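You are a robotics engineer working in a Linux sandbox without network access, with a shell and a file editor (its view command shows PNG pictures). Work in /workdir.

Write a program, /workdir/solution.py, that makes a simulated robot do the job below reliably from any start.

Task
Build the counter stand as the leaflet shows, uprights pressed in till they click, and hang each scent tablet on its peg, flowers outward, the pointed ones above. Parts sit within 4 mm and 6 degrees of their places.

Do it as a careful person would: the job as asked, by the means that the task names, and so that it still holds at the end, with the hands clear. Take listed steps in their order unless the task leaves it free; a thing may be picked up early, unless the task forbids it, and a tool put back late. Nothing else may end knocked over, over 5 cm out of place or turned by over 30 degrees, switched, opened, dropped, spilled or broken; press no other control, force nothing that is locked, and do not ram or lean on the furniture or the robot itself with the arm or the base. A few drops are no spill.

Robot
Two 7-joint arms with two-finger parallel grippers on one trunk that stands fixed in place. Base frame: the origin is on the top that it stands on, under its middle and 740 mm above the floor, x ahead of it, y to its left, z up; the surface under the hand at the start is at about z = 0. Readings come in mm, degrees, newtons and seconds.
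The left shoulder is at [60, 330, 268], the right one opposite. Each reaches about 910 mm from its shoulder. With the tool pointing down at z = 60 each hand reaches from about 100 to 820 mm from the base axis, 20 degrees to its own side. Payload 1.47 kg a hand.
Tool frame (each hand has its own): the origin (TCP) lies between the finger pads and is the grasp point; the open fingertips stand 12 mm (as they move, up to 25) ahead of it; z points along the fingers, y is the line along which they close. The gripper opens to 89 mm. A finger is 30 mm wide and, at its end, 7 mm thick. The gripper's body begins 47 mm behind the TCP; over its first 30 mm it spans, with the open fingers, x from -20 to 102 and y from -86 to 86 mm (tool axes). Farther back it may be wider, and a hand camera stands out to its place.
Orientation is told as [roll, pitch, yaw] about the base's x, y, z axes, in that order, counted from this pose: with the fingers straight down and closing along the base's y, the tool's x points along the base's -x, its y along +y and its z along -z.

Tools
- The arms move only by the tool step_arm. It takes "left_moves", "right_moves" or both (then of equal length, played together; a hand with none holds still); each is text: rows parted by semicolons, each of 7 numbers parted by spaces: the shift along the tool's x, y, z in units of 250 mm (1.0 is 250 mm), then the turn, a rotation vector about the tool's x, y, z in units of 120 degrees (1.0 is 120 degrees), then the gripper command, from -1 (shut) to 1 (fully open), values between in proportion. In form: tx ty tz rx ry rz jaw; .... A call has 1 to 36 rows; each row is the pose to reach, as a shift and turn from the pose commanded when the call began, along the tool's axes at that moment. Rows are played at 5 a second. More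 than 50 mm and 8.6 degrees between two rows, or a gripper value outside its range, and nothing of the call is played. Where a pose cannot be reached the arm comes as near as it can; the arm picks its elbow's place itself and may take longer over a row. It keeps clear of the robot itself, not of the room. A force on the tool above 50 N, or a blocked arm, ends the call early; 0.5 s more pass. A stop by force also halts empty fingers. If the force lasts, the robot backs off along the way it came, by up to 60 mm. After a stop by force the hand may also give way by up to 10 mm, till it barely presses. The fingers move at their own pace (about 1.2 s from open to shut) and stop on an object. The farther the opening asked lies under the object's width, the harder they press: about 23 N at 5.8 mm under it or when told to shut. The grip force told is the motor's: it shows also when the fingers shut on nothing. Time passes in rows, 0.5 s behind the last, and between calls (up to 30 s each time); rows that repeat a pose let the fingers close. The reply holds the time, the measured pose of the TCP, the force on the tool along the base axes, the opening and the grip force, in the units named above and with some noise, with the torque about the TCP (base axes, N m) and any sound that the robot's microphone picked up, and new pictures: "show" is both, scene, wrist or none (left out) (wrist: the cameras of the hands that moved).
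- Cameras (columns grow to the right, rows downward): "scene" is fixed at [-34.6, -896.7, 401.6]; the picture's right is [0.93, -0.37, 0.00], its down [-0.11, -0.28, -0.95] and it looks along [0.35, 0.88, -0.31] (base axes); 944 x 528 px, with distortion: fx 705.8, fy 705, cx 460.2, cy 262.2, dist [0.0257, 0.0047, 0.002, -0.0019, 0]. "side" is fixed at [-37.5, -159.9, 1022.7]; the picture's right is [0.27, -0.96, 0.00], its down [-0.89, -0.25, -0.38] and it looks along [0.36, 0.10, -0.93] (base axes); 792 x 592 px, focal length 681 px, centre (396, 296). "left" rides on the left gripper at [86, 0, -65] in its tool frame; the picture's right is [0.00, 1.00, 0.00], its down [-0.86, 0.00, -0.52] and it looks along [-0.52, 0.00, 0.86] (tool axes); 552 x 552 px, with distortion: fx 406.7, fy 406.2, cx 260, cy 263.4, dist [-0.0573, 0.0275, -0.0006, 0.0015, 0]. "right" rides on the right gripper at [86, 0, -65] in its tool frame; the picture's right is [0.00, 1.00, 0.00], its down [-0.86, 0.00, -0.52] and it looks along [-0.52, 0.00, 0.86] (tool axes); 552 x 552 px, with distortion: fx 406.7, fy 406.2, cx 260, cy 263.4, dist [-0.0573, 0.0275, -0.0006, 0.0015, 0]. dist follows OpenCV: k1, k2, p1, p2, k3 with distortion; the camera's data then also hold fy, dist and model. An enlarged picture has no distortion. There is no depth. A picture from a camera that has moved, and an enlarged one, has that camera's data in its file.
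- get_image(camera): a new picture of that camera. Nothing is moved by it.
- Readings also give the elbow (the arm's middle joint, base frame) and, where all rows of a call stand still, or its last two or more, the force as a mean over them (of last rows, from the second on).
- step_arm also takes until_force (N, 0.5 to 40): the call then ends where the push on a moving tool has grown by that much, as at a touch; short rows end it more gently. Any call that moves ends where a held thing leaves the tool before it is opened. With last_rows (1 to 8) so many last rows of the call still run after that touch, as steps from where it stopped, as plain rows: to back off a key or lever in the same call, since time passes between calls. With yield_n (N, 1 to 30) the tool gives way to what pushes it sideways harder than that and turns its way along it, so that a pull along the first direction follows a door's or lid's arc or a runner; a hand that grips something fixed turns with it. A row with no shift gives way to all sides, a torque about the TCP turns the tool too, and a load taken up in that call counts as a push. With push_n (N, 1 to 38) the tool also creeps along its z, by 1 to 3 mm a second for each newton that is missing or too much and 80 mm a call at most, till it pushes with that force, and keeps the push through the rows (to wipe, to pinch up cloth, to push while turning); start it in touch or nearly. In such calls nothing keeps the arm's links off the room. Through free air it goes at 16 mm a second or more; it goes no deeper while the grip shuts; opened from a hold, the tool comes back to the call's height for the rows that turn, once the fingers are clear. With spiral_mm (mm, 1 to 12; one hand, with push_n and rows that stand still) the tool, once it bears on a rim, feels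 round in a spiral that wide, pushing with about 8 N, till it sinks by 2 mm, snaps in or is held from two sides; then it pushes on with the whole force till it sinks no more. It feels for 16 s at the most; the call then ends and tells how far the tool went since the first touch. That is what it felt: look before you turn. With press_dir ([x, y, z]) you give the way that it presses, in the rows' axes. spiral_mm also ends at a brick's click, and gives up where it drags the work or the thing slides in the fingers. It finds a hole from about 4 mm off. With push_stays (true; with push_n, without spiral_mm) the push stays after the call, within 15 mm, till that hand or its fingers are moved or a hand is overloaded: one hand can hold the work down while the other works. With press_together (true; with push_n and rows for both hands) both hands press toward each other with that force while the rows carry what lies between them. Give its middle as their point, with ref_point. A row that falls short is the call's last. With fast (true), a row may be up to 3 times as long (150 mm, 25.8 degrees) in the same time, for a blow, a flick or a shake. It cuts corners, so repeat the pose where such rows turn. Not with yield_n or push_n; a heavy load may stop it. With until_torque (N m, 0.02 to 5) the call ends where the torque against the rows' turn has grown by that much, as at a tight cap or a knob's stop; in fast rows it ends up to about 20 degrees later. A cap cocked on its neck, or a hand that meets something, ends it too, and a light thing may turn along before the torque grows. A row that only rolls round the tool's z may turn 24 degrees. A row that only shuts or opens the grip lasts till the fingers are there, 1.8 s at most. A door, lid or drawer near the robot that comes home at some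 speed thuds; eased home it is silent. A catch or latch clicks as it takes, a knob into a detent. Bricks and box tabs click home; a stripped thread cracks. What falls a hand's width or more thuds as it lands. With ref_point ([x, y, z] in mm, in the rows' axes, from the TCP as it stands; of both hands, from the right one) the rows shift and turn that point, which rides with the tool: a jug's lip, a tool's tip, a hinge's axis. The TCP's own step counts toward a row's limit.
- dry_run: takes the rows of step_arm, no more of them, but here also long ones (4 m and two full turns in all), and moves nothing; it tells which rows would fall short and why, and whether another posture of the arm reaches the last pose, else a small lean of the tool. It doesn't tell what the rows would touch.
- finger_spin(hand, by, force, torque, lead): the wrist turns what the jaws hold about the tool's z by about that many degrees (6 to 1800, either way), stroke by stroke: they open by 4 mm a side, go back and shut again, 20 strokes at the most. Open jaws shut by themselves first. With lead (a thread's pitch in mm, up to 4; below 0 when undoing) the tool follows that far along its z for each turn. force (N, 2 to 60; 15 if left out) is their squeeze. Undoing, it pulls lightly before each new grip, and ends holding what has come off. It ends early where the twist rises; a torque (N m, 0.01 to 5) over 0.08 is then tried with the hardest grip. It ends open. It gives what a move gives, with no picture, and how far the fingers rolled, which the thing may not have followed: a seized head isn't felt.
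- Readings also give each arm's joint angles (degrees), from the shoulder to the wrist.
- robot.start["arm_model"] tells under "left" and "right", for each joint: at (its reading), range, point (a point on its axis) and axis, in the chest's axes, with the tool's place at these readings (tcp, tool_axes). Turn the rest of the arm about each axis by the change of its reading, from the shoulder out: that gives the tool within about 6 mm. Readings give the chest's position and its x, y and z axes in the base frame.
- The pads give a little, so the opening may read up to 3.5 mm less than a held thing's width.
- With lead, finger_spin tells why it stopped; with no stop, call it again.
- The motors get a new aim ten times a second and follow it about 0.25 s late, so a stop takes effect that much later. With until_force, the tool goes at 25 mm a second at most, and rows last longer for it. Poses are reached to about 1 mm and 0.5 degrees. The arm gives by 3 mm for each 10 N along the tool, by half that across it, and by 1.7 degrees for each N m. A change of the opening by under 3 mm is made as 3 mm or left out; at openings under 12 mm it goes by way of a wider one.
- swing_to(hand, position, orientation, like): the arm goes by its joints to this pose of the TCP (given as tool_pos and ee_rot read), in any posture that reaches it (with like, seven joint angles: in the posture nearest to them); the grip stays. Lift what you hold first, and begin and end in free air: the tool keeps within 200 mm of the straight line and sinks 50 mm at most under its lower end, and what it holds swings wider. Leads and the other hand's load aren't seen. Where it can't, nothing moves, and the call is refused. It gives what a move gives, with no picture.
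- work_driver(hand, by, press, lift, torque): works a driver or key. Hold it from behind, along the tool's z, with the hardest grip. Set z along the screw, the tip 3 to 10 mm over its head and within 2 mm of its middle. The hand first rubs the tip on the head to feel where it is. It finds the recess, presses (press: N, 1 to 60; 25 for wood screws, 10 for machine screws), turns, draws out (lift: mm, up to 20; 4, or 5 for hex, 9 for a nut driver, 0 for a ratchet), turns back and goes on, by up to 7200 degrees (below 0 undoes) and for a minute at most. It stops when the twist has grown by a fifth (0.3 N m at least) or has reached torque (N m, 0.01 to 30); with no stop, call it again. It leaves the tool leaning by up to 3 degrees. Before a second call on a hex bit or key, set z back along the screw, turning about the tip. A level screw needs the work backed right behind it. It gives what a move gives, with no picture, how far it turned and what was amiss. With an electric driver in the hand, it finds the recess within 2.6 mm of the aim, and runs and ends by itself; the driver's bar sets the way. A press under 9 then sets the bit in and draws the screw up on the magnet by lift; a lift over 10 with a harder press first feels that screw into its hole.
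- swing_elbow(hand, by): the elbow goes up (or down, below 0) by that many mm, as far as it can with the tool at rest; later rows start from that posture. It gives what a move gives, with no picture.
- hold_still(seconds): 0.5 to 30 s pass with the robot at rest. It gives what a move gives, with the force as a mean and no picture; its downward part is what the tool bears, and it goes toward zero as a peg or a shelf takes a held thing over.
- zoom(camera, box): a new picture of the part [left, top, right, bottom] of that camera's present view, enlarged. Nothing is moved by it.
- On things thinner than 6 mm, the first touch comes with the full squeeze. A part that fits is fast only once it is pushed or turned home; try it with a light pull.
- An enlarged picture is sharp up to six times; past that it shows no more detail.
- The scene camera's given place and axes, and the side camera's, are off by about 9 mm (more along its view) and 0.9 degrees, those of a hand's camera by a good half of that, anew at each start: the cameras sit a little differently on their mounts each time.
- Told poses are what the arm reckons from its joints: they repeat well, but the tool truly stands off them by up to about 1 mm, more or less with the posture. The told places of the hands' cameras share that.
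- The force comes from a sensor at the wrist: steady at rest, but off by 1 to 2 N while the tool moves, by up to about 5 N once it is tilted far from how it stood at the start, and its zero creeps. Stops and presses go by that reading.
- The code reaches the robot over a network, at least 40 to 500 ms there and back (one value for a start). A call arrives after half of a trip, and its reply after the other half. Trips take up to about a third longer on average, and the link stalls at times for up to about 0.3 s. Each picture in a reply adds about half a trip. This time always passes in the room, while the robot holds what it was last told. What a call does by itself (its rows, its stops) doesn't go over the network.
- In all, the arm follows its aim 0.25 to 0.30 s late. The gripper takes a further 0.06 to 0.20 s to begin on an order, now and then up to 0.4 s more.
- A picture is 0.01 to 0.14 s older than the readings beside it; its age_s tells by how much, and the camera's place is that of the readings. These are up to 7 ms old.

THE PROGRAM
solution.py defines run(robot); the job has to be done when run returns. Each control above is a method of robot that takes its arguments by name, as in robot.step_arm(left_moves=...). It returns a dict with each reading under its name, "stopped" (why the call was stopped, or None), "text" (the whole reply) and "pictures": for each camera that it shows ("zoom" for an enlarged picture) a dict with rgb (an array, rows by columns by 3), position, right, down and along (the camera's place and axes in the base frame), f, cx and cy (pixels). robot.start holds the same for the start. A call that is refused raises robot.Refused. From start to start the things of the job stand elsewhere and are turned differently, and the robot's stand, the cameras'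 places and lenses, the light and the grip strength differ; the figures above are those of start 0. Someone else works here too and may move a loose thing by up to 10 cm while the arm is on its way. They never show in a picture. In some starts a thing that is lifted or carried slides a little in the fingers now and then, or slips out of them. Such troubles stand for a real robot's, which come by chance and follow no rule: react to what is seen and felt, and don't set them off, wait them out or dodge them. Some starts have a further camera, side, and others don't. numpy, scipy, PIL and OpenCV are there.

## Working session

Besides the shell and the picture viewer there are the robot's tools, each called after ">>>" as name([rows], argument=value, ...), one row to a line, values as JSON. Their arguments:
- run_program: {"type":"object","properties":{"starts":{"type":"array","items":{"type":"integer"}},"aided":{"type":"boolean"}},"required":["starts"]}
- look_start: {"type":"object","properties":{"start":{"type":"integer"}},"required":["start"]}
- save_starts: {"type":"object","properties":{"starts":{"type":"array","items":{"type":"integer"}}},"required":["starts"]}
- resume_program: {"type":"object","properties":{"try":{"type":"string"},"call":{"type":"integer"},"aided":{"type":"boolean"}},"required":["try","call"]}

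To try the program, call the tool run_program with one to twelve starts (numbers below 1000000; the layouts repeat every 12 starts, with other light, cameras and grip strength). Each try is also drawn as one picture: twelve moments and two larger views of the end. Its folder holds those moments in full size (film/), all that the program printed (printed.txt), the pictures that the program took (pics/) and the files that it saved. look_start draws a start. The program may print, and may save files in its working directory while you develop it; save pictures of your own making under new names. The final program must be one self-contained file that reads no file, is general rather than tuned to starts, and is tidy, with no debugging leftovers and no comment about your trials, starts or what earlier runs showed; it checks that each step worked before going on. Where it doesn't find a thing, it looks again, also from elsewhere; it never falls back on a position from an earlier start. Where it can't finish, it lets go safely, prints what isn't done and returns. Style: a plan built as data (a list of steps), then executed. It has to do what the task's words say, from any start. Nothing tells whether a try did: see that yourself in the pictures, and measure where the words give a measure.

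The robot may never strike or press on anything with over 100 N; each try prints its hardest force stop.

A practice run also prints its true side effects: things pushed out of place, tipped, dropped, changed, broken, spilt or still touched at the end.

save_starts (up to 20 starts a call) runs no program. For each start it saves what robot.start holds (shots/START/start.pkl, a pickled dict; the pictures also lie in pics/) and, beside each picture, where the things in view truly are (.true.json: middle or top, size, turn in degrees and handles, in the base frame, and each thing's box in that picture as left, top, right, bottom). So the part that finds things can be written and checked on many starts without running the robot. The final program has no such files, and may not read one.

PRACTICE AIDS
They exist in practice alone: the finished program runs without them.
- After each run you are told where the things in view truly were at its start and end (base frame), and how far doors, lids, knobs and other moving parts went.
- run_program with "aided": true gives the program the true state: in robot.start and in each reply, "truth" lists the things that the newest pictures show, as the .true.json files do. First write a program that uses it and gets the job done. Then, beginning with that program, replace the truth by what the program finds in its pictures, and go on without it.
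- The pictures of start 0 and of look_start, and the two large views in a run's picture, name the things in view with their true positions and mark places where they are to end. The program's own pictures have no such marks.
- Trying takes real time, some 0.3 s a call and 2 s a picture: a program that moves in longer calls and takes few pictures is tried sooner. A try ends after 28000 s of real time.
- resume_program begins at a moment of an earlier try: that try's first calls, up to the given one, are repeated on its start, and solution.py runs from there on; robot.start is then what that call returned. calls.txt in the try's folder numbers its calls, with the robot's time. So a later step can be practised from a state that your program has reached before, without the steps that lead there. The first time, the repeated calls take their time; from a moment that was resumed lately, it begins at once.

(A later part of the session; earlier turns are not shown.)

>>> run_program(starts=[188,189,190,191,192])

```text
start 188: the program ran to its end; ended at 996 s after 392 calls; force stops 0; side effects: none; picture: runs/035_start188/film.png
truly, at the start (base frame, mm): marble stand base middle [360.0, 74.0, 12.0], turned -94.0 degrees; plain peg rail middle [167.0, 55.0, 11.0], turned 112.0 degrees; arched scent tablet middle [348.0, -266.0, 37.0], turned -107.0 degrees; arched scent tablet middle [265.0, -170.0, 37.0], turned -107.0 degrees; arched scent tablet middle [418.0, -216.0, 37.0], turned -107.0 degrees; arched scent tablet middle [296.0, -250.0, 37.0], turned -107.0 degrees; slotted peg rail middle [489.0, 63.0, 11.0], turned -88.0 degrees; pointed scent tablet middle [246.0, -235.0, 37.0], turned -107.0 degrees; pointed scent tablet middle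 [399.0, -281.0, 37.0], turned -107.0 degrees; pointed scent tablet middle [316.0, -185.0, 37.0], turned -107.0 degrees; pointed scent tablet middle [368.0, -201.0, 37.0], turned -107.0 degrees; header sign middle [364.0, 360.0, 31.0], turned -82.0 degrees; short upright middle [504.0, 341.0, 65.0], turned -68.0 degrees; short upright middle [525.0, 289.0, 65.0], turned -68.0 degrees; tall upright middle [550.0, 360.0, 107.0], turned -68.0 degrees; tall upright middle [571.0, 308.0, 107.0], turned -68.0 degrees
truly, at the end (base frame, mm): marble stand base middle [360.0, 74.0, 12.0], turned -94.0 degrees; plain peg rail middle [335.0, 75.0, 113.0], turned -94.0 degrees; arched scent tablet middle [336.0, 168.0, 89.0], turned -94.0 degrees; arched scent tablet middle [332.0, 106.0, 89.0], turned -94.0 degrees; arched scent tablet middle [328.0, 44.0, 89.0], turned -94.0 degrees; arched scent tablet middle [324.0, -18.0, 89.0], turned -94.0 degrees; slotted peg rail middle [389.0, 72.0, 197.0], turned -94.0 degrees; pointed scent tablet middle [390.0, 165.0, 173.0], turned -94.0 degrees; pointed scent tablet middle [386.0, 103.0, 173.0], turned -94.0 degrees; pointed scent tablet middle [382.0, 42.0, 173.0], turned -94.0 degrees; pointed scent tablet middle [378.0, -20.0, 173.0], turned -94.0 degrees; header sign middle [401.0, 72.0, 224.0], turned -94.0 degrees; short upright middle [338.0, -63.0, 65.0], turned -123.0 degrees; short upright middle [357.0, 212.0, 65.0], turned -120.0 degrees; tall upright middle [392.0, -67.0, 107.0], turned -108.0 degrees; tall upright middle [411.0, 209.0, 107.0], turned -120.0 degrees
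The stand is built and the tablets are hung.

start 189: the program ran to its end; ended at 1293 s after 474 calls; force stops 0; side effects: none; picture: runs/035_start189/film.png
truly, at the start (base frame, mm): marble stand base middle [383.0, -17.0, 12.0], turned -93.0 degrees; plain peg rail middle [150.0, -20.0, 11.0], turned 117.0 degrees; arched scent tablet middle [399.0, -313.0, 37.0], turned -97.0 degrees; arched scent tablet middle [301.0, -232.0, 37.0], turned -97.0 degrees; arched scent tablet middle [460.0, -252.0, 37.0], turned -97.0 degrees; arched scent tablet middle [345.0, -306.0, 37.0], turned -97.0 degrees; slotted peg rail middle [608.0, 169.0, 11.0], turned 79.0 degrees; pointed scent tablet middle [293.0, -299.0, 37.0], turned -97.0 degrees; pointed scent tablet middle [451.0, -320.0, 37.0], turned -97.0 degrees; pointed scent tablet middle [354.0, -239.0, 37.0], turned -97.0 degrees; pointed scent tablet middle [408.0, -246.0, 37.0], turned -97.0 degrees; header sign middle [290.0, 236.0, 31.0], turned -104.0 degrees; short upright middle [382.0, 290.0, 65.0], turned -96.0 degrees; short upright middle [377.0, 234.0, 65.0], turned -96.0 degrees; tall upright middle [432.0, 285.0, 107.0], turned -96.0 degrees; tall upright middle [426.0, 229.0, 107.0], turned -96.0 degrees
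truly, at the end (base frame, mm): marble stand base middle [383.0, -17.0, 12.0], turned -93.0 degrees; plain peg rail middle [357.0, -16.0, 113.0], turned -93.0 degrees; arched scent tablet middle [356.0, 77.0, 89.0], turned -92.0 degrees; arched scent tablet middle [354.0, 15.0, 89.0], turned -92.0 degrees; arched scent tablet middle [352.0, -47.0, 89.0], turned -92.0 degrees; arched scent tablet middle [349.0, -109.0, 89.0], turned -92.0 degrees; slotted peg rail middle [412.0, -17.0, 197.0], turned -92.0 degrees; pointed scent tablet middle [411.0, 76.0, 173.0], turned -92.0 degrees; pointed scent tablet middle [407.0, 14.0, 173.0], turned -93.0 degrees; pointed scent tablet middle [406.0, -48.0, 173.0], turned -92.0 degrees; pointed scent tablet middle [404.0, -110.0, 173.0], turned -93.0 degrees; header sign middle [425.0, -18.0, 224.0], turned -92.0 degrees; short upright middle [365.0, -154.0, 65.0], turned -141.0 degrees; short upright middle [377.0, 122.0, 65.0], turned 40.0 degrees; tall upright middle [431.0, 119.0, 107.0], turned -122.0 degrees; tall upright middle [419.0, -156.0, 107.0], turned -93.0 degrees
mount the slotted rail: it isn't where it was
mount the slotted rail: no grasp was found that leads to its place
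mount the slotted rail: it isn't where it was
mount the slotted rail: it isn't where it was
The stand is built and the tablets are hung.

start 190: the program ran to its end; ended at 2289 s after 766 calls; force stops 0; side effects: none; picture: runs/035_start190/film.png
truly, at the start (base frame, mm): marble stand base middle [369.0, 73.0, 12.0], turned -90.0 degrees; plain peg rail middle [173.0, 107.0, 11.0], turned 58.0 degrees; arched scent tablet middle [269.0, -219.0, 37.0], turned -78.0 degrees; arched scent tablet middle [149.0, -176.0, 37.0], turned -78.0 degrees; arched scent tablet middle [306.0, -141.0, 37.0], turned -78.0 degrees; arched scent tablet middle [216.0, -231.0, 37.0], turned -78.0 degrees; slotted peg rail middle [475.0, 85.0, 11.0], turned -87.0 degrees; pointed scent tablet middle [164.0, -242.0, 37.0], turned -78.0 degrees; pointed scent tablet middle [320.0, -208.0, 37.0], turned -78.0 degrees; pointed scent tablet middle [201.0, -164.0, 37.0], turned -78.0 degrees; pointed scent tablet middle [254.0, -153.0, 37.0], turned -78.0 degrees; header sign middle [327.0, 349.0, 31.0], turned -77.0 degrees; short upright middle [506.0, 344.0, 65.0], turned -70.0 degrees; short upright middle [525.0, 291.0, 65.0], turned -70.0 degrees; tall upright middle [553.0, 361.0, 107.0], turned -70.0 degrees; tall upright middle [572.0, 309.0, 107.0], turned -70.0 degrees
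truly, at the end (base frame, mm): marble stand base middle [369.0, 73.0, 12.0], turned -90.0 degrees; plain peg rail middle [344.0, 73.0, 113.0], turned -90.0 degrees; arched scent tablet middle [339.0, 166.0, 89.0], turned -90.0 degrees; arched scent tablet middle [340.0, 104.0, 89.0], turned -89.0 degrees; arched scent tablet middle [339.0, 42.0, 89.0], turned -90.0 degrees; arched scent tablet middle [340.0, -20.0, 89.0], turned -90.0 degrees; slotted peg rail middle [398.0, 74.0, 197.0], turned -90.0 degrees; pointed scent tablet middle [394.0, 167.0, 174.0], turned -90.0 degrees; pointed scent tablet middle [394.0, 105.0, 174.0], turned -90.0 degrees; pointed scent tablet middle [393.0, 43.0, 174.0], turned -90.0 degrees; pointed scent tablet middle [394.0, -19.0, 174.0], turned -90.0 degrees; header sign middle [411.0, 74.0, 224.0], turned -90.0 degrees; short upright middle [357.0, 211.0, 65.0], turned 176.0 degrees; short upright middle [357.0, -65.0, 65.0], turned -118.0 degrees; tall upright middle [411.0, -65.0, 107.0], turned -100.0 degrees; tall upright middle [411.0, 211.0, 107.0], turned -136.0 degrees
mount the slotted rail: it isn't where it was
mount the purple pointed tablet: a swing was stopped: stopped (left hand): the held thing left the tool; the commanded pose is now the measured one
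the purple pointed tablet has slipped from the fingers
mount the purple pointed tablet: it isn't where it was
mount the purple pointed tablet: it isn't where it was
mount the purple pointed tablet: it isn't where it was
mount the purple pointed tablet: no grasp was found that leads to its place
mount the purple pointed tablet: it isn't where it was
mount the purple pointed tablet: it isn't where it was
mount the purple pointed tablet: it isn't where it was
mount the purple pointed tablet: it isn't where it was
mount the purple pointed tablet: it stands otherwise than was planned for
mount the purple pointed tablet: it isn't where it was
mount the purple pointed tablet: it isn't where it was
check the upper row: no grasp was found that leads to its place
check the upper row: it isn't where it was
check the upper row: no grasp was found that leads to its place
check the upper row: it isn't where it was
check the upper row: it isn't where it was
check the upper row: no grasp was found that leads to its place
check the upper row: no grasp was found that leads to its place
check the upper row: it isn't where it was
check the upper row: it isn't where it was
check the upper row: it isn't where it was
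check the upper row: no grasp was found that leads to its place
check the upper row: it isn't where it was
look the stand over: it isn't where it was
look the stand over: it isn't where it was
look the stand over: it isn't where it was
look the stand over: it isn't where it was
The stand is built and the tablets are hung.

start 191: the program ran to its end; ended at 927 s after 448 calls; force stops 0; side effects: none; picture: runs/035_start191/film.png
truly, at the start (base frame, mm): marble stand base middle [363.0, 89.0, 12.0], turned -89.0 degrees; plain peg rail middle [189.0, 117.0, 11.0], turned 113.0 degrees; arched scent tablet middle [255.0, -202.0, 37.0], turned -94.0 degrees; arched scent tablet middle [153.0, -127.0, 37.0], turned -94.0 degrees; arched scent tablet middle [312.0, -137.0, 37.0], turned -94.0 degrees; arched scent tablet middle [201.0, -198.0, 37.0], turned -94.0 degrees; slotted peg rail middle [470.0, 78.0, 11.0], turned -92.0 degrees; pointed scent tablet middle [148.0, -195.0, 37.0], turned -94.0 degrees; pointed scent tablet middle [308.0, -205.0, 37.0], turned -94.0 degrees; pointed scent tablet middle [206.0, -130.0, 37.0], turned -94.0 degrees; pointed scent tablet middle [260.0, -134.0, 37.0], turned -94.0 degrees; header sign middle [221.0, 354.0, 31.0], turned -117.0 degrees; short upright middle [495.0, 363.0, 65.0], turned -112.0 degrees; short upright middle [474.0, 312.0, 65.0], turned -112.0 degrees; tall upright middle [541.0, 345.0, 107.0], turned -112.0 degrees; tall upright middle [520.0, 293.0, 107.0], turned -112.0 degrees
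truly, at the end (base frame, mm): marble stand base middle [363.0, 89.0, 12.0], turned -89.0 degrees; plain peg rail middle [338.0, 88.0, 113.0], turned -89.0 degrees; arched scent tablet middle [332.0, 181.0, 89.0], turned -89.0 degrees; arched scent tablet middle [333.0, 119.0, 89.0], turned -89.0 degrees; arched scent tablet middle [334.0, 57.0, 89.0], turned -89.0 degrees; arched scent tablet middle [336.0, -5.0, 89.0], turned -90.0 degrees; slotted peg rail middle [392.0, 90.0, 197.0], turned -89.0 degrees; pointed scent tablet middle [385.0, 182.0, 174.0], turned -89.0 degrees; pointed scent tablet middle [387.0, 121.0, 174.0], turned -89.0 degrees; pointed scent tablet middle [388.0, 59.0, 174.0], turned -89.0 degrees; pointed scent tablet middle [388.0, -3.0, 174.0], turned -89.0 degrees; header sign middle [405.0, 90.0, 224.0], turned -89.0 degrees; short upright middle [353.0, -49.0, 65.0], turned -165.0 degrees; short upright middle [350.0, 227.0, 65.0], turned -136.0 degrees; tall upright middle [404.0, 227.0, 107.0], turned -166.0 degrees; tall upright middle [407.0, -49.0, 107.0], turned -117.0 degrees
mount the plain rail: the hand met something on its way
the plain rail has slipped from the fingers
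mount the green pointed tablet: it sits otherwise than was planned for
The stand is built and the tablets are hung.

start 192: the program ran to its end; ended at 1206 s after 500 calls; force stops 0; side effects: none; picture: runs/035_start192/film.png
truly, at the start (base frame, mm): marble stand base middle [354.0, -73.0, 12.0], turned -87.0 degrees; plain peg rail middle [145.0, -10.0, 11.0], turned -81.0 degrees; arched scent tablet middle [266.0, -389.0, 37.0], turned -99.0 degrees; arched scent tablet middle [171.0, -306.0, 37.0], turned -99.0 degrees; arched scent tablet middle [329.0, -330.0, 37.0], turned -99.0 degrees; arched scent tablet middle [212.0, -381.0, 37.0], turned -99.0 degrees; slotted peg rail middle [527.0, 98.0, 11.0], turned -78.0 degrees; pointed scent tablet middle [160.0, -373.0, 37.0], turned -99.0 degrees; pointed scent tablet middle [318.0, -398.0, 37.0], turned -99.0 degrees; pointed scent tablet middle [223.0, -314.0, 37.0], turned -99.0 degrees; pointed scent tablet middle [276.0, -322.0, 37.0], turned -99.0 degrees; header sign middle [214.0, 229.0, 31.0], turned -112.0 degrees; short upright middle [341.0, 262.0, 65.0], turned -93.0 degrees; short upright middle [338.0, 206.0, 65.0], turned -93.0 degrees; tall upright middle [391.0, 259.0, 107.0], turned -93.0 degrees; tall upright middle [388.0, 203.0, 107.0], turned -93.0 degrees
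truly, at the end (base frame, mm): marble stand base middle [354.0, -73.0, 12.0], turned -87.0 degrees; plain peg rail middle [329.0, -74.0, 113.0], turned -87.0 degrees; arched scent tablet middle [320.0, 18.0, 89.0], turned -87.0 degrees; arched scent tablet middle [323.0, -44.0, 89.0], turned -87.0 degrees; arched scent tablet middle [326.0, -105.0, 89.0], turned -87.0 degrees; arched scent tablet middle [329.0, -167.0, 89.0], turned -87.0 degrees; slotted peg rail middle [383.0, -71.0, 197.0], turned -87.0 degrees; pointed scent tablet middle [373.0, 22.0, 174.0], turned -87.0 degrees; pointed scent tablet middle [377.0, -40.0, 174.0], turned -87.0 degrees; pointed scent tablet middle [380.0, -102.0, 174.0], turned -87.0 degrees; pointed scent tablet middle [383.0, -164.0, 174.0], turned -87.0 degrees; header sign middle [396.0, -70.0, 224.0], turned -87.0 degrees; short upright middle [349.0, -211.0, 65.0], turned -115.0 degrees; short upright middle [336.0, 64.0, 65.0], turned -133.0 degrees; tall upright middle [390.0, 67.0, 107.0], turned -121.0 degrees; tall upright middle [403.0, -209.0, 107.0], turned -72.0 degrees
The stand is built and the tablets are hung.
```

```bash
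cd /workdir; ls runs/035_start190 runs/035_start190/film; ls runs/035_start190/pics | wc -l; ls runs/035_start190/pics | tail -8; sed -n 1,3p runs/035_start190/calls.txt | cut -c1-250; grep -n "left the tool" runs/035_start190/calls.txt | cut -c1-200
```

```text
runs/035_start190:
calls.txt
film
film.png
pics
printed.txt
solution.py

runs/035_start190/film:
00_0s.png
01_63s.png
02_104s.png
03_230s.png
04_363s.png
05_553s.png
06_760s.png
07_1074s.png
08_1335s.png
09_1651s.png
10_1938s.png
11_2289s.png
422
813_right.json
813_right.png
820_right.json
820_right.png
823_right.json
823_right.png
825_right.json
825_right.png
1 1.7 s step_arm
2 3.8 s step_arm
3 7.3 s swing_to
```

View /workdir/runs/035_start190/film.png

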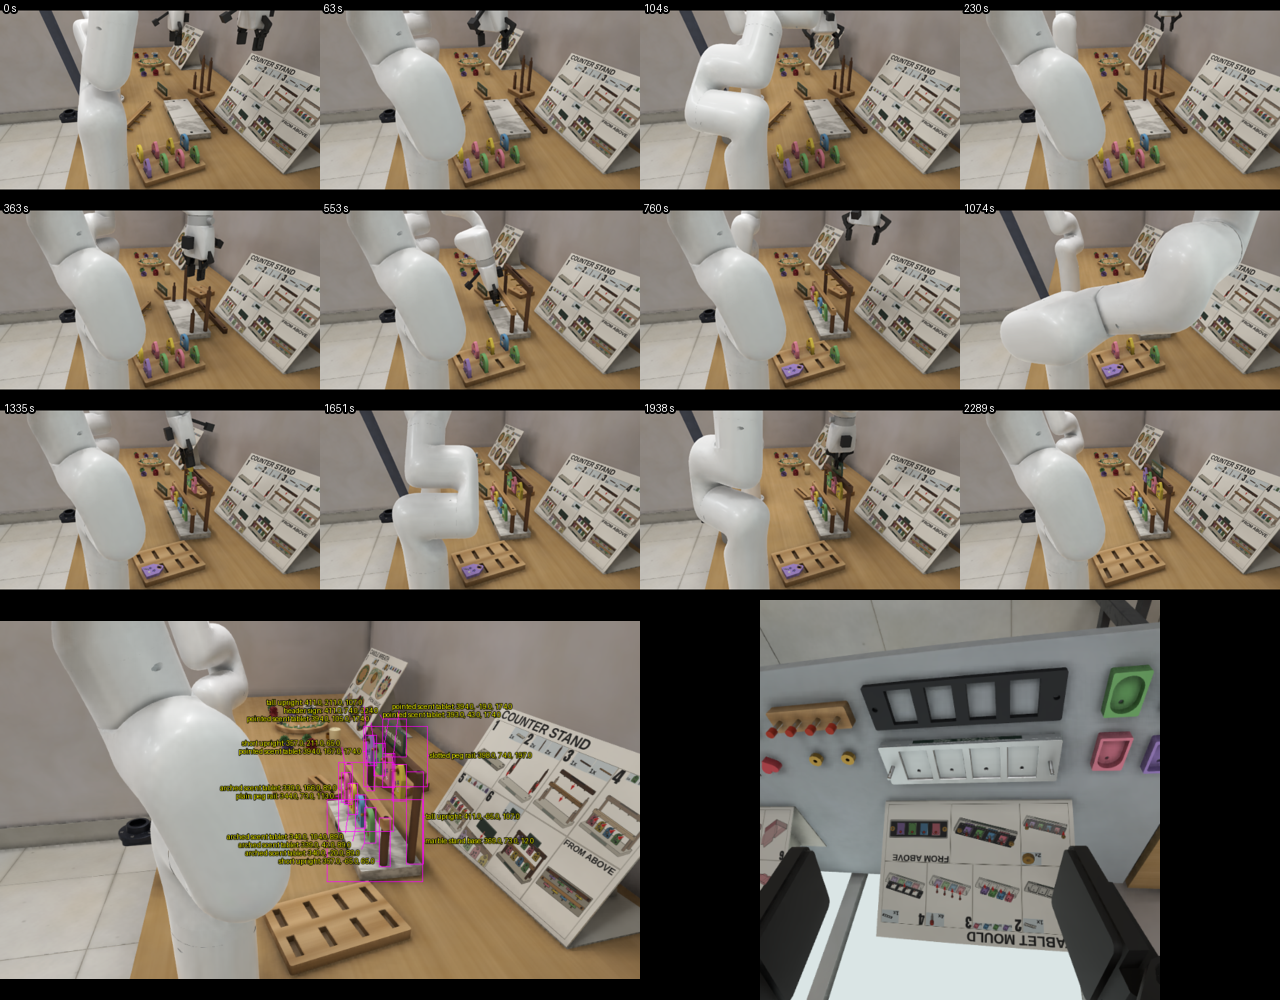

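```bash
cd /workdir; cat src/*.py | diff - solution.py && echo same; wc -l solution.py; ls runs | tail -8; ls runs/035_start190/pics | tail -12
```

```text
same
2356 solution.py
033_start186
033_start187
034_start183
035_start188
035_start189
035_start190
035_start191
035_start192
802_right.json
802_right.png
810_right.json
810_right.png
813_right.json
813_right.png
820_right.json
820_right.png
823_right.json
823_right.png
825_right.json
825_right.png
```

```bash
cd /workdir; export OMP_NUM_THREADS=1; for s in 188 189 190 191 192; do ls runs/035_start$s/pics/*.png | tail -3; done; ls runs/035_start190 runs/035_start190/film; cat runs/035_start190/printed.txt | head -60
```

```text
runs/035_start188/pics/429_left.png
runs/035_start188/pics/432_left.png
runs/035_start188/pics/435_left.png
runs/035_start189/pics/514_left.png
runs/035_start189/pics/517_left.png
runs/035_start189/pics/519_left.png
runs/035_start190/pics/820_right.png
runs/035_start190/pics/823_right.png
runs/035_start190/pics/825_right.png
runs/035_start191/pics/485_left.png
runs/035_start191/pics/488_left.png
runs/035_start191/pics/490_left.png
runs/035_start192/pics/542_right.png
runs/035_start192/pics/546_right.png
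runs/035_start192/pics/548_right.png
runs/035_start190:
calls.txt
film
film.png
pics
printed.txt
solution.py

runs/035_start190/film:
00_0s.png
01_63s.png
02_104s.png
03_230s.png
04_363s.png
05_553s.png
06_760s.png
07_1074s.png
08_1335s.png
09_1651s.png
10_1938s.png
11_2289s.png
mount the slotted rail: it isn't where it was
mount the purple pointed tablet: a swing was stopped: stopped (left hand): the held thing left the tool; the commanded pose is now the measured one
the purple pointed tablet has slipped from the fingers
mount the purple pointed tablet: it isn't where it was
mount the purple pointed tablet: it isn't where it was
mount the purple pointed tablet: it isn't where it was
mount the purple pointed tablet: no grasp was found that leads to its place
mount the purple pointed tablet: it isn't where it was
mount the purple pointed tablet: it isn't where it was
mount the purple pointed tablet: it isn't where it was
mount the purple pointed tablet: it isn't where it was
mount the purple pointed tablet: it stands otherwise than was planned for
mount the purple pointed tablet: it isn't where it was
mount the purple pointed tablet: it isn't where it was
check the upper row: no grasp was found that leads to its place
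check the upper row: it isn't where it was
check the upper row: no grasp was found that leads to its place
check the upper row: it isn't where it was
check the upper row: it isn't where it was
check the upper row: no grasp was found that leads to its place
check the upper row: no grasp was found that leads to its place
check the upper row: it isn't where it was
check the upper row: it isn't where it was
check the upper row: it isn't where it was
check the upper row: no grasp was found that leads to its place
check the upper row: it isn't where it was
look the stand over: it isn't where it was
look the stand over: it isn't where it was
look the stand over: it isn't where it was
look the stand over: it isn't where it was
The stand is built and the tablets are hung.
```

```bash
cd /workdir; cat src/09_job.py
```

```text
# ---------------------------------------------------------------- the job

ATTEMPTS, PATIENCE = 12, 50   # the setbacks to put up with in one step, and in the whole job
OVERVIEW = ((280, 370, 25), (510, 340, 3), (480, 40, 0), (210, 50, 28))   # x, y on the arm's side, pitch
ROUND_THE_BASE = ((-40, -5), (-90, 25), (90, 25), (40, -5))               # yaw, pitch
GRIP_PLAYS = ((0.8, 0.6, 0.8, 0.3, 0.5, 0.3), (6, 0.7, 8, 0.5, 8, 0.5))   # as it was taken, or slid
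SUPPORT_PLAYS = ((2, 2, 1, 0.2, 0.2, 0.5), (0.7, 0.7, 0.5, 0.1, 0.1, 0.2))  # at first sight, and close up
FAINT, MATCHES, EXACT = 0.3, 0.55, 0.85   # scores of a thing that is seen where it is expected


def aimed(target, distance, yaw, pitch):
    """The tool's pose from which its camera has the target in the middle, clear of the fingers."""
    tool = turn(yaw * Z) @ tool_pose((0, 0, 0), (0, pitch, 0))
    return shifted(tool, target - carry(tool @ CAMERA_MOUNT, distance * unit((0, -0.1, 1))))


class Job:
    """The steps of the work, each of which checks its own result."""

    def __init__(self, robot):
        self.rig, self.scene = Rig(robot), Scene()
        self.planner = Planner(self.rig, self.scene)
        self.random = self.rig.random
        self.views = []     # the pictures of the table as it was found
        self.suits = None   # tells whether the part in hand could be mounted from a pose on the table
        self.tries = 0      # how often the part in hand has been brought to its seat
        self.setbacks = 0

    # -- getting about

    def room(self, arm):
        other = self.rig.other(arm)
        return Solids.join([self.scene.room(), TOP, other.solids(other.joints)])

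    def park(self, arm):
        if not arm.resting:
            joints = np.array(PARKED, float)
            self.rig.travel(arm, joints, arm.chain(joints)[0][0], self.room(arm))
            arm.resting = True

    def go(self, arm, joints, pose):
        """Takes an arm to a posture, once the other one is out of the way."""
        self.park(self.rig.other(arm))
        arm.resting = False
        self.rig.travel(arm, joints, pose, self.room(arm))

    def working_arm(self):
        return min(self.rig.arms, key=lambda arm: arm.resting)

    def withdraw(self, arm):
        """Goes back into free air the way it came."""
        way, arm.way_out = arm.way_out[::-1], []
        if way:
            self.rig.glide(arm, *way, step=15.0)

    # -- looking

    def views_of(self, arm, sights):
        """Pictures of (target, distance, yaw, pitch), each from as near to that as the arm gets."""
        self.park(self.rig.other(arm))
        if not arm.held and arm.opening < FULL_OPENING:
            self.rig.set_fingers(arm, FULL_OPENING)
        views = []
        for target, distance, yaw, pitch in sights:
            poses = [aimed(target, distance * far, yaw + more_yaw, pitch + more_pitch)
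                     for far in (1, 1.2, 1.5) for more_yaw in (0, -20, 20) for more_pitch in (0, -12)]
            with contextlib.suppress(NoWay):
                self.go(arm, *self.planner.easiest_posture(arm, poses, self.room(arm)))
                views.append(self.rig.look(arm))
        return views

    def overview(self, arm, stray=0.0):
        side = np.sign(arm.shoulder[1])
        return self.views_of(arm, [((x, y * side, 0) + stray * self.random.normal(size=3) * (1, 1, 0), 540,
                                    stray * self.random.normal() / 2, pitch) for x, y, pitch in OVERVIEW])

    def update(self, views, wanted):
        """Checks the loose things against new views, and searches them for what has gone."""
        scene, gone = self.scene, [wanted]
        for thing in scene.things:
            if thing.pose is not None and not thing.placed:
                found = scene.refit(thing, thing.pose, views)
                if found.quality <= SURE and found.share > 0.5:
                    thing.lose(thing.pose)
                    gone.append(thing)
                elif found.trust > SURE:
                    scene.put(thing, found.pose)
        for thing in scene.find(gone, views):
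            thing.pose = None if thing is wanted else thing.last_seen

    def search(self, thing):
        """Looks for a thing about where it was last, and then all over the table."""
        arm, around, stray = self.working_arm(), thing.centre(thing.last_seen), self.random.normal() * 15
        views = self.views_of(arm, [(around, 380, yaw + stray, pitch) for yaw, pitch in ((-60, 5), (0, -8), (60, 5))])
        if thing.expected():
            pose, play = thing.expected()
            found = self.scene.refit(thing, pose, views, play)
            if found.quality > SURE:
                return self.scene.put(thing, found.pose)
        self.update(views, thing)
        for arm in (arm, self.rig.other(arm)):
            if thing.pose is None and not self.rig.other(arm).held:
                views = views[-4:] + self.overview(arm, 30)
                self.update(views, thing)
        if thing.pose is None:
            raise Setback(f"the {thing.name} is nowhere to be seen")

    @staticmethod
    def lose(thing, why, pose=None):
        thing.lose(thing.pose if pose is None else pose)
        raise Setback(why)

    def sight_part(self, arm, part):
        """Looks at the part that the arm is about to take, and notes where it is."""
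        scene, view = self.scene, self.rig.look(arm)
        found = scene.refit(part, part.pose, [view])
        for twin in scene.parts:
            if twin.shape.colour == part.shape.colour and twin.pose is not None and not twin.placed \
                    and isinstance(twin, Tablet) and twin is not part:
                rival = fit(twin.shape, found.pose, [view], (1,) * 6, scene.hiding(part, part.pose))
                if rival.score > found.score + 0.08:
                    part.pose, twin.pose = twin.pose, found.pose
                    raise Setback(f"it was mistaken for the {twin.name}")
        if found.quality < SURE and found.score < EXACT:
            self.lose(part, "it isn't where it was")
        scene.put(part, found.pose)

    def sight_support(self, part, goal, views, play=SUPPORT_PLAYS[0], load=Solids()):
        """The part's seat as these views show it; where they hardly show it, the goal stands."""
        scene, base = self.scene, self.scene.base

        def confirmed(thing, least):
            seat = inv(thing.pose) @ part.goal
            found = scene.refit(thing, goal @ inv(seat), views, play, load)
            if found.share > 0.2 and found.score < least:
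                self.lose(base, f"the {thing.name} isn't where it was")
            return (found.pose @ seat, True) if found.share > 0.05 and found.score > MATCHES else (goal, False)
        goal, seen = confirmed(base, MATCHES)
        pose = goal @ inv(part.goal) @ base.pose
        if seen and (base.miss(pose, base.pose) > (2.5, 0.8)).any():
            scene.put(base, pose)
        return goal if part.support is base else confirmed(part.support, FAINT if seen else MATCHES)[0]

    def sight_grip(self, arm, view):
        """Notes how the held part sits in the fingers; tells whether that could be made out."""
        part, others = arm.held, self.scene.solids(holders=False)
        if not arm.holds():
            raise Setback("it isn't in the fingers")
        best = fit(part.shape, view.tool @ arm.grip, [view], GRIP_PLAYS[0], others, view.tool)
        for sunk, doubtful in ((0, 0.9), (15, 0.7)):
            if best.score < doubtful:
                guess = shifted(view.tool @ arm.grip, -sunk * Z)
                found = fit(part.shape, guess, [view], GRIP_PLAYS[1], others, view.tool)
                best = found if found.score > best.score + 0.1 else best
        if best.score > MATCHES:
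            arm.grip = inv(view.tool) @ part.oriented(best.pose, [view], others)
        return best.score > MATCHES

    def check_seated(self, part, views):
        """Notes whether these views show the part in its seat."""
        goal = self.sight_support(part, part.goal, views)
        found = self.scene.refit(part, goal, views, part.slack)
        if found.quality < SURE:
            self.lose(part, f"the {part.name} isn't to be seen in its place", goal)
        miss = part.miss(found.pose, goal)
        part.placed = part.secure and (miss < part.tolerance).all()
        self.scene.put(part, part.goal if part.placed else found.pose)
        if not part.secure:
            raise Setback("it didn't click")
        if not part.placed:
            raise Setback(f"the {part.name} is {miss[0]:.1f} mm and {miss[1]:.1f} degrees off")

    # -- taking and leaving

    def drag(self, part):
        """Draws a part that no grasp gets at into the open, if it can; tells where it should then be."""
        rig, (arm, way) = self.rig, self.planner.way_to_drag(part)
        if way is None:
            return part.pose
        hover, near, start, end, away, up = way.poses
        rig.set_fingers(arm, 0.0)
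        self.go(arm, way.joints, hover)
        arm.way_out = [hover]
        rig.ease(arm, near)
        arm.way_out.append(near)
        rig.glide(arm, shifted(start, -4 * Z), step=1.5, until_force=3)
        if rig.glide(arm, end @ inv(start) @ arm.aim, step=5.0, push_n=6, press_dir=arm.down):
            arm.way_out = [up, away]
        return way.part_pose

    def take(self, part):
        rig = self.rig
        try:
            arm, grasp, way, self.suits = self.planner.choose(part)
        except NoWay as why:
            self.lose(part, why, self.drag(part))
        planned = part.pose

        def way_as_seen():
            self.sight_part(arm, part)
            if (part.miss(part.pose, planned) > (6, 5)).any():
                self.lose(part, "it stands otherwise than was planned for")
            arm.aim = arm.tool
            return [part.pose @ inv(planned) @ pose for pose in way.poses[1:]]
        rig.set_fingers(arm, grasp.opening)
        self.go(arm, way.joints, way.poses[0])
        near = way_as_seen()[0]
        arm.way_out = [way.poses[0]]
        rig.move(arm, near)
        near, tool, *out, up = way_as_seen()
        arm.way_out.append(near)
        if not rig.glide(arm, near, tool, step=5.0, until_force=8):
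            self.lose(part, "the fingers met something on their way to it")
        rig.set_fingers(arm, 0.0)
        if not -4 < arm.width - grasp.width < 2.5:
            rig.set_fingers(arm, grasp.opening)
            self.lose(part, "the fingers didn't close on it")
        if part.returnable and part.home is None and part.in_holder(part.pose):
            part.home = part.pose
        arm.held, arm.grip, arm.pinch, part.pose, self.tries = part, inv(grasp.tool), arm.width, None, 0
        arm.way_out = [up, out[-1]]
        rig.ease(arm, *out, force=25)
        rig.move(arm, up)
        arm.way_out = []

    def let_go(self, arm, pose, away):
        """Opens the fingers a little from the part at this pose, and leaves by the steps given."""
        self.rig.set_fingers(arm, arm.pinch + arm.held.release)
        arm.held.pose, arm.held = pose, None
        arm.way_out = [arm.aim @ step for step in away[::-1]]
        self.withdraw(arm)

    @staticmethod
    def as_planned(planned, needed):
        change = inv(planned) @ needed
        if norm(change[:3, 3]) > 7 or norm(rotvec_of(change)) > 5:
            raise Setback("it sits otherwise than was planned for")

    def set_down(self, arm, way):
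        """Stands the held part on the table or in its holder."""
        if way is None:
            raise Setback("there is no way to set it down")
        rig, part, (hover, high, low, end, *away) = self.rig, arm.held, way.poses
        self.go(arm, way.joints, hover)
        arm.way_out = [hover]
        rig.move(arm, high)
        arm.way_out.append(high)
        known = self.sight_grip(arm, rig.look(arm, at_load=True))
        landing = way.part_pose @ inv(arm.grip)
        self.as_planned(end, landing)
        rig.glide(arm, landing @ inv(end) @ low, step=4.0, until_force=5)
        rig.glide(arm, shifted(landing, -4 * Z), step=1.0, until_force=2.5)
        if not arm.holds() or known and arm.tool[2, 3] > landing[2, 3] + 5:
            part.home = None
            raise Setback("it couldn't be set down")
        self.let_go(arm, way.part_pose, [inv(end) @ pose for pose in away])
        self.sight_part(arm, part)

    def seat(self, arm, way):
        """Brings the held part to its seat, by what the camera shows of both."""
        rig, part, (hover, *_, end, away, up) = self.rig, arm.held, way.poses
        base, goal, self.tries = self.scene.base, part.goal, self.tries + 1
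        if self.tries == 3:
            self.lose(base, "the stand may have been moved")
        arm.grip = arm.grip @ inv(way.part_pose) @ goal
        self.go(arm, way.joints, hover)
        arm.way_out = [hover]
        for play, offsets in zip(SUPPORT_PLAYS, (part.way_in[:2], part.way_in[1:2])):
            view = rig.look(arm, at_load=True)
            if not self.sight_grip(arm, view):
                raise Setback("it can't be made out in the fingers")
            goal = self.sight_support(part, goal, [view], play, part.shape.solids.at(arm.tool @ arm.grip))
            self.as_planned(end, part.tool_at(arm, goal, part.way_in[-1]))
            arm.aim = arm.tool
            for offset in offsets:
                (rig.move if offset is part.way_in[0] else rig.ease)(arm, part.tool_at(arm, goal, offset))
                arm.way_out.append(arm.aim)
        part.insert(rig, arm, goal)
        if not arm.holds():
            raise Setback("it isn't in the fingers")
        self.let_go(arm, arm.tool @ arm.grip, [inv(end) @ away, inv(end) @ up])
        self.check_seated(part, [rig.look(arm)])

    def recover(self):
        """Brings the hands back into free air, and notes what has left the fingers."""
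        for arm in self.rig.arms:
            if arm.held:
                self.rig.play(arm, [arm.aim] * 6)
                if not arm.holds():
                    print(f"the {arm.held.name} has slipped from the fingers")
                    pose = arm.tool @ arm.grip
                    arm.held.lose(shifted(pose, -arm.held.centre(pose) * Z))
                    arm.held = None
            self.withdraw(arm)

    # -- the steps

    def lift_hands(self):
        for arm in self.rig.arms:
            x, _, z = arm.aim[:3, 3]
            self.rig.move(arm, shifted(arm.aim, (min(0, 370 - x), 0, max(0, 390 - z))))

    def calibrate_camera(self, arm):
        """Looks over the arm's side of the table, and calibrates its camera on the base."""
        scene, base = self.scene, self.scene.base
        views = self.overview(arm, 0 if arm.lens.table is None else 30)
        arm.lens.table = table_colour(views)
        if base.pose is None:
            scene.spot_base(views)
        if base.pose is None:
            raise Setback("the base wasn't found")
        views += self.views_of(arm, [(carry(base.pose, BASE_TOP * Z), 380, *angles) for angles in ROUND_THE_BASE])
        base.pose = calibrate(arm.lens, base.shape, base.pose, views, scene.solids(base))
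        if base.pose is None:
            raise Setback("the base isn't where it was first seen")
        self.views += views
        scene.find([thing for thing in scene.tall if thing.pose is None], self.views, fallen=False)

    def survey(self):
        """Finds all the parts, with a closer look at the tablets."""
        scene, things = self.scene, [self.scene.leaflet, *self.scene.parts]
        scene.find([thing for thing in things if thing.pose is None], self.views, fallen=False)
        tablets = [part.pose[:3, 3] for part in scene.parts if isinstance(part, Tablet) and part.pose is not None]
        if tablets:
            middle, stray = np.median(tablets, 0) + 35 * Z, 5 * self.planner.whim()
            arm = min(self.rig.arms, key=lambda arm: norm(arm.shoulder - middle))
            self.views += self.views_of(arm, [(middle, 330, yaw + stray, 10) for yaw in (-50, 20)])
        missing = scene.find(things, self.views, fallen=False)
        if missing:
            self.views = self.views[-16:] + [view for arm in self.rig.arms for view in self.overview(arm, 30)]
            raise Setback("not found: " + ", ".join(thing.name for thing in missing))
        scene.surveyed, scene.base.back, self.views = True, scene.base.pose[:3, 1], []

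    def empty_hands(self, keep=None):
        for arm in self.rig.arms:
            if arm.held not in (None, keep):
                self.set_down(arm, self.planner.way_to_stopover(arm, arm.held, arm.grip, arm.pinch))

    def mount(self, part):
        """Takes the part and seats it, by way of the table if no one grasp does for both."""
        planner = self.planner
        for _ in range(4):
            if self.scene.base.pose is None:
                self.search(self.scene.base)
            self.empty_hands(keep=part)
            if self.working_arm().held is None:
                if part.pose is None:
                    self.search(part)
                if part.secure and (part.miss(part.pose, part.goal) < part.tolerance).all():
                    part.placed = True
                    return None
                self.take(part)
            arm = self.working_arm()
            hold = arm, part, arm.grip, arm.pinch
            way = planner.way_to_seat(*hold)
            stopover = None if way and self.tries < 5 else planner.way_to_stopover(*hold, self.suits)
            if way and not stopover:
                return self.seat(arm, way)
            self.set_down(arm, stopover or planner.way_to_stopover(*hold))
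        raise Setback("no grasp led to its place")

    def inspect(self, parts):
        """Looks at the stand from the front, and mounts anew what isn't in its place."""
        base = self.scene.base
        for k in self.random.permutation(len(parts)):   # one may lie in another's way
            if not parts[k].placed:
                self.mount(parts[k])
        if base.pose is None:
            self.search(base)
        height = np.mean([part.centre(part.goal)[2] for part in parts])
        sights = [(carry(base.pose, (x, 0, height)), 340, yaw_of(base.pose) + 90 + x / 3, -20) for x in (-50, 50)]
        arm = self.working_arm()
        views = self.views_of(arm, sights)
        if len(views) < len(sights):
            views += self.views_of(self.rig.other(arm), sights)
        for part in parts:
            self.check_seated(part, views)

    def clear_hands(self):
        self.empty_hands()
        for arm in self.rig.arms:
            self.park(arm)

    def carry_out(self, step):
        """Does one step, taking it up again after each setback; tells whether it got done."""
        for arm in self.rig.arms:
            arm.barred = []
        for attempt in range(ATTEMPTS):
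            self.planner.daring = 1.5 * max(attempt - 1, 0)
            try:
                self.recover()
                step.action(*step.arguments)
                return True
            except Setback as setback:
                self.setbacks += 1
                print(f"{step.title}: {setback}")
        return False


@dataclass
class Step:
    title: str
    action: callable
    arguments: tuple = ()
    vital: bool = True   # whether the later steps build on it


def build_plan(job):
    parts = job.scene.parts
    uprights, rails, arched, pointed, sign = parts[:4], parts[4:6], parts[6:10], parts[10:14], parts[14:]

    def mounting(group, vital):
        return [Step(f"mount the {part.name}", job.mount, (part,), vital) for part in group]
    return [Step("lift the hands", job.lift_hands),
            *(Step(f"calibrate the {arm.name} camera", job.calibrate_camera, (arm,)) for arm in job.rig.arms),
            Step("find the parts", job.survey),
            *mounting(uprights + rails, True),
            *mounting(arched, False),
            Step("check the lower row", job.inspect, (arched,), False),
            *mounting(pointed, False),
            Step("check the upper row", job.inspect, (pointed,), False),
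            *mounting(sign, False),
            Step("look the stand over", job.inspect, (arched + pointed + sign,))]


def run(robot):
    job = Job(robot)
    for step in build_plan(job):
        done = job.carry_out(step)
        if not done and (step.vital or job.setbacks > PATIENCE):
            break
    job.carry_out(Step("take the hands away", job.clear_hands))
    if done:
        print("The stand is built and the tablets are hung.")
    else:
        missing = [part.name for part in job.scene.parts if not part.placed]
        print(f"Not done: {step.title}. Not in place: {', '.join(missing) or 'unknown'}.")
```

```bash
cd /workdir; export OMP_NUM_THREADS=1; python3 -c "
from PIL import Image
import glob
rows=[]
for s in (188,189,190,191,192):
    f=sorted(glob.glob(f'runs/035_start{s}/pics/*.png'))[-2:]
    rows.append(f)
W=Image.new('RGB',(552*3,552*2),'white')
for k,r in enumerate(rows):
    W.paste(Image.open(r[-1]).convert('RGB'),((k%3)*552,(k//3)*552))
W.save('tmp/ends035.png')
"
```

```text
(no output)
```

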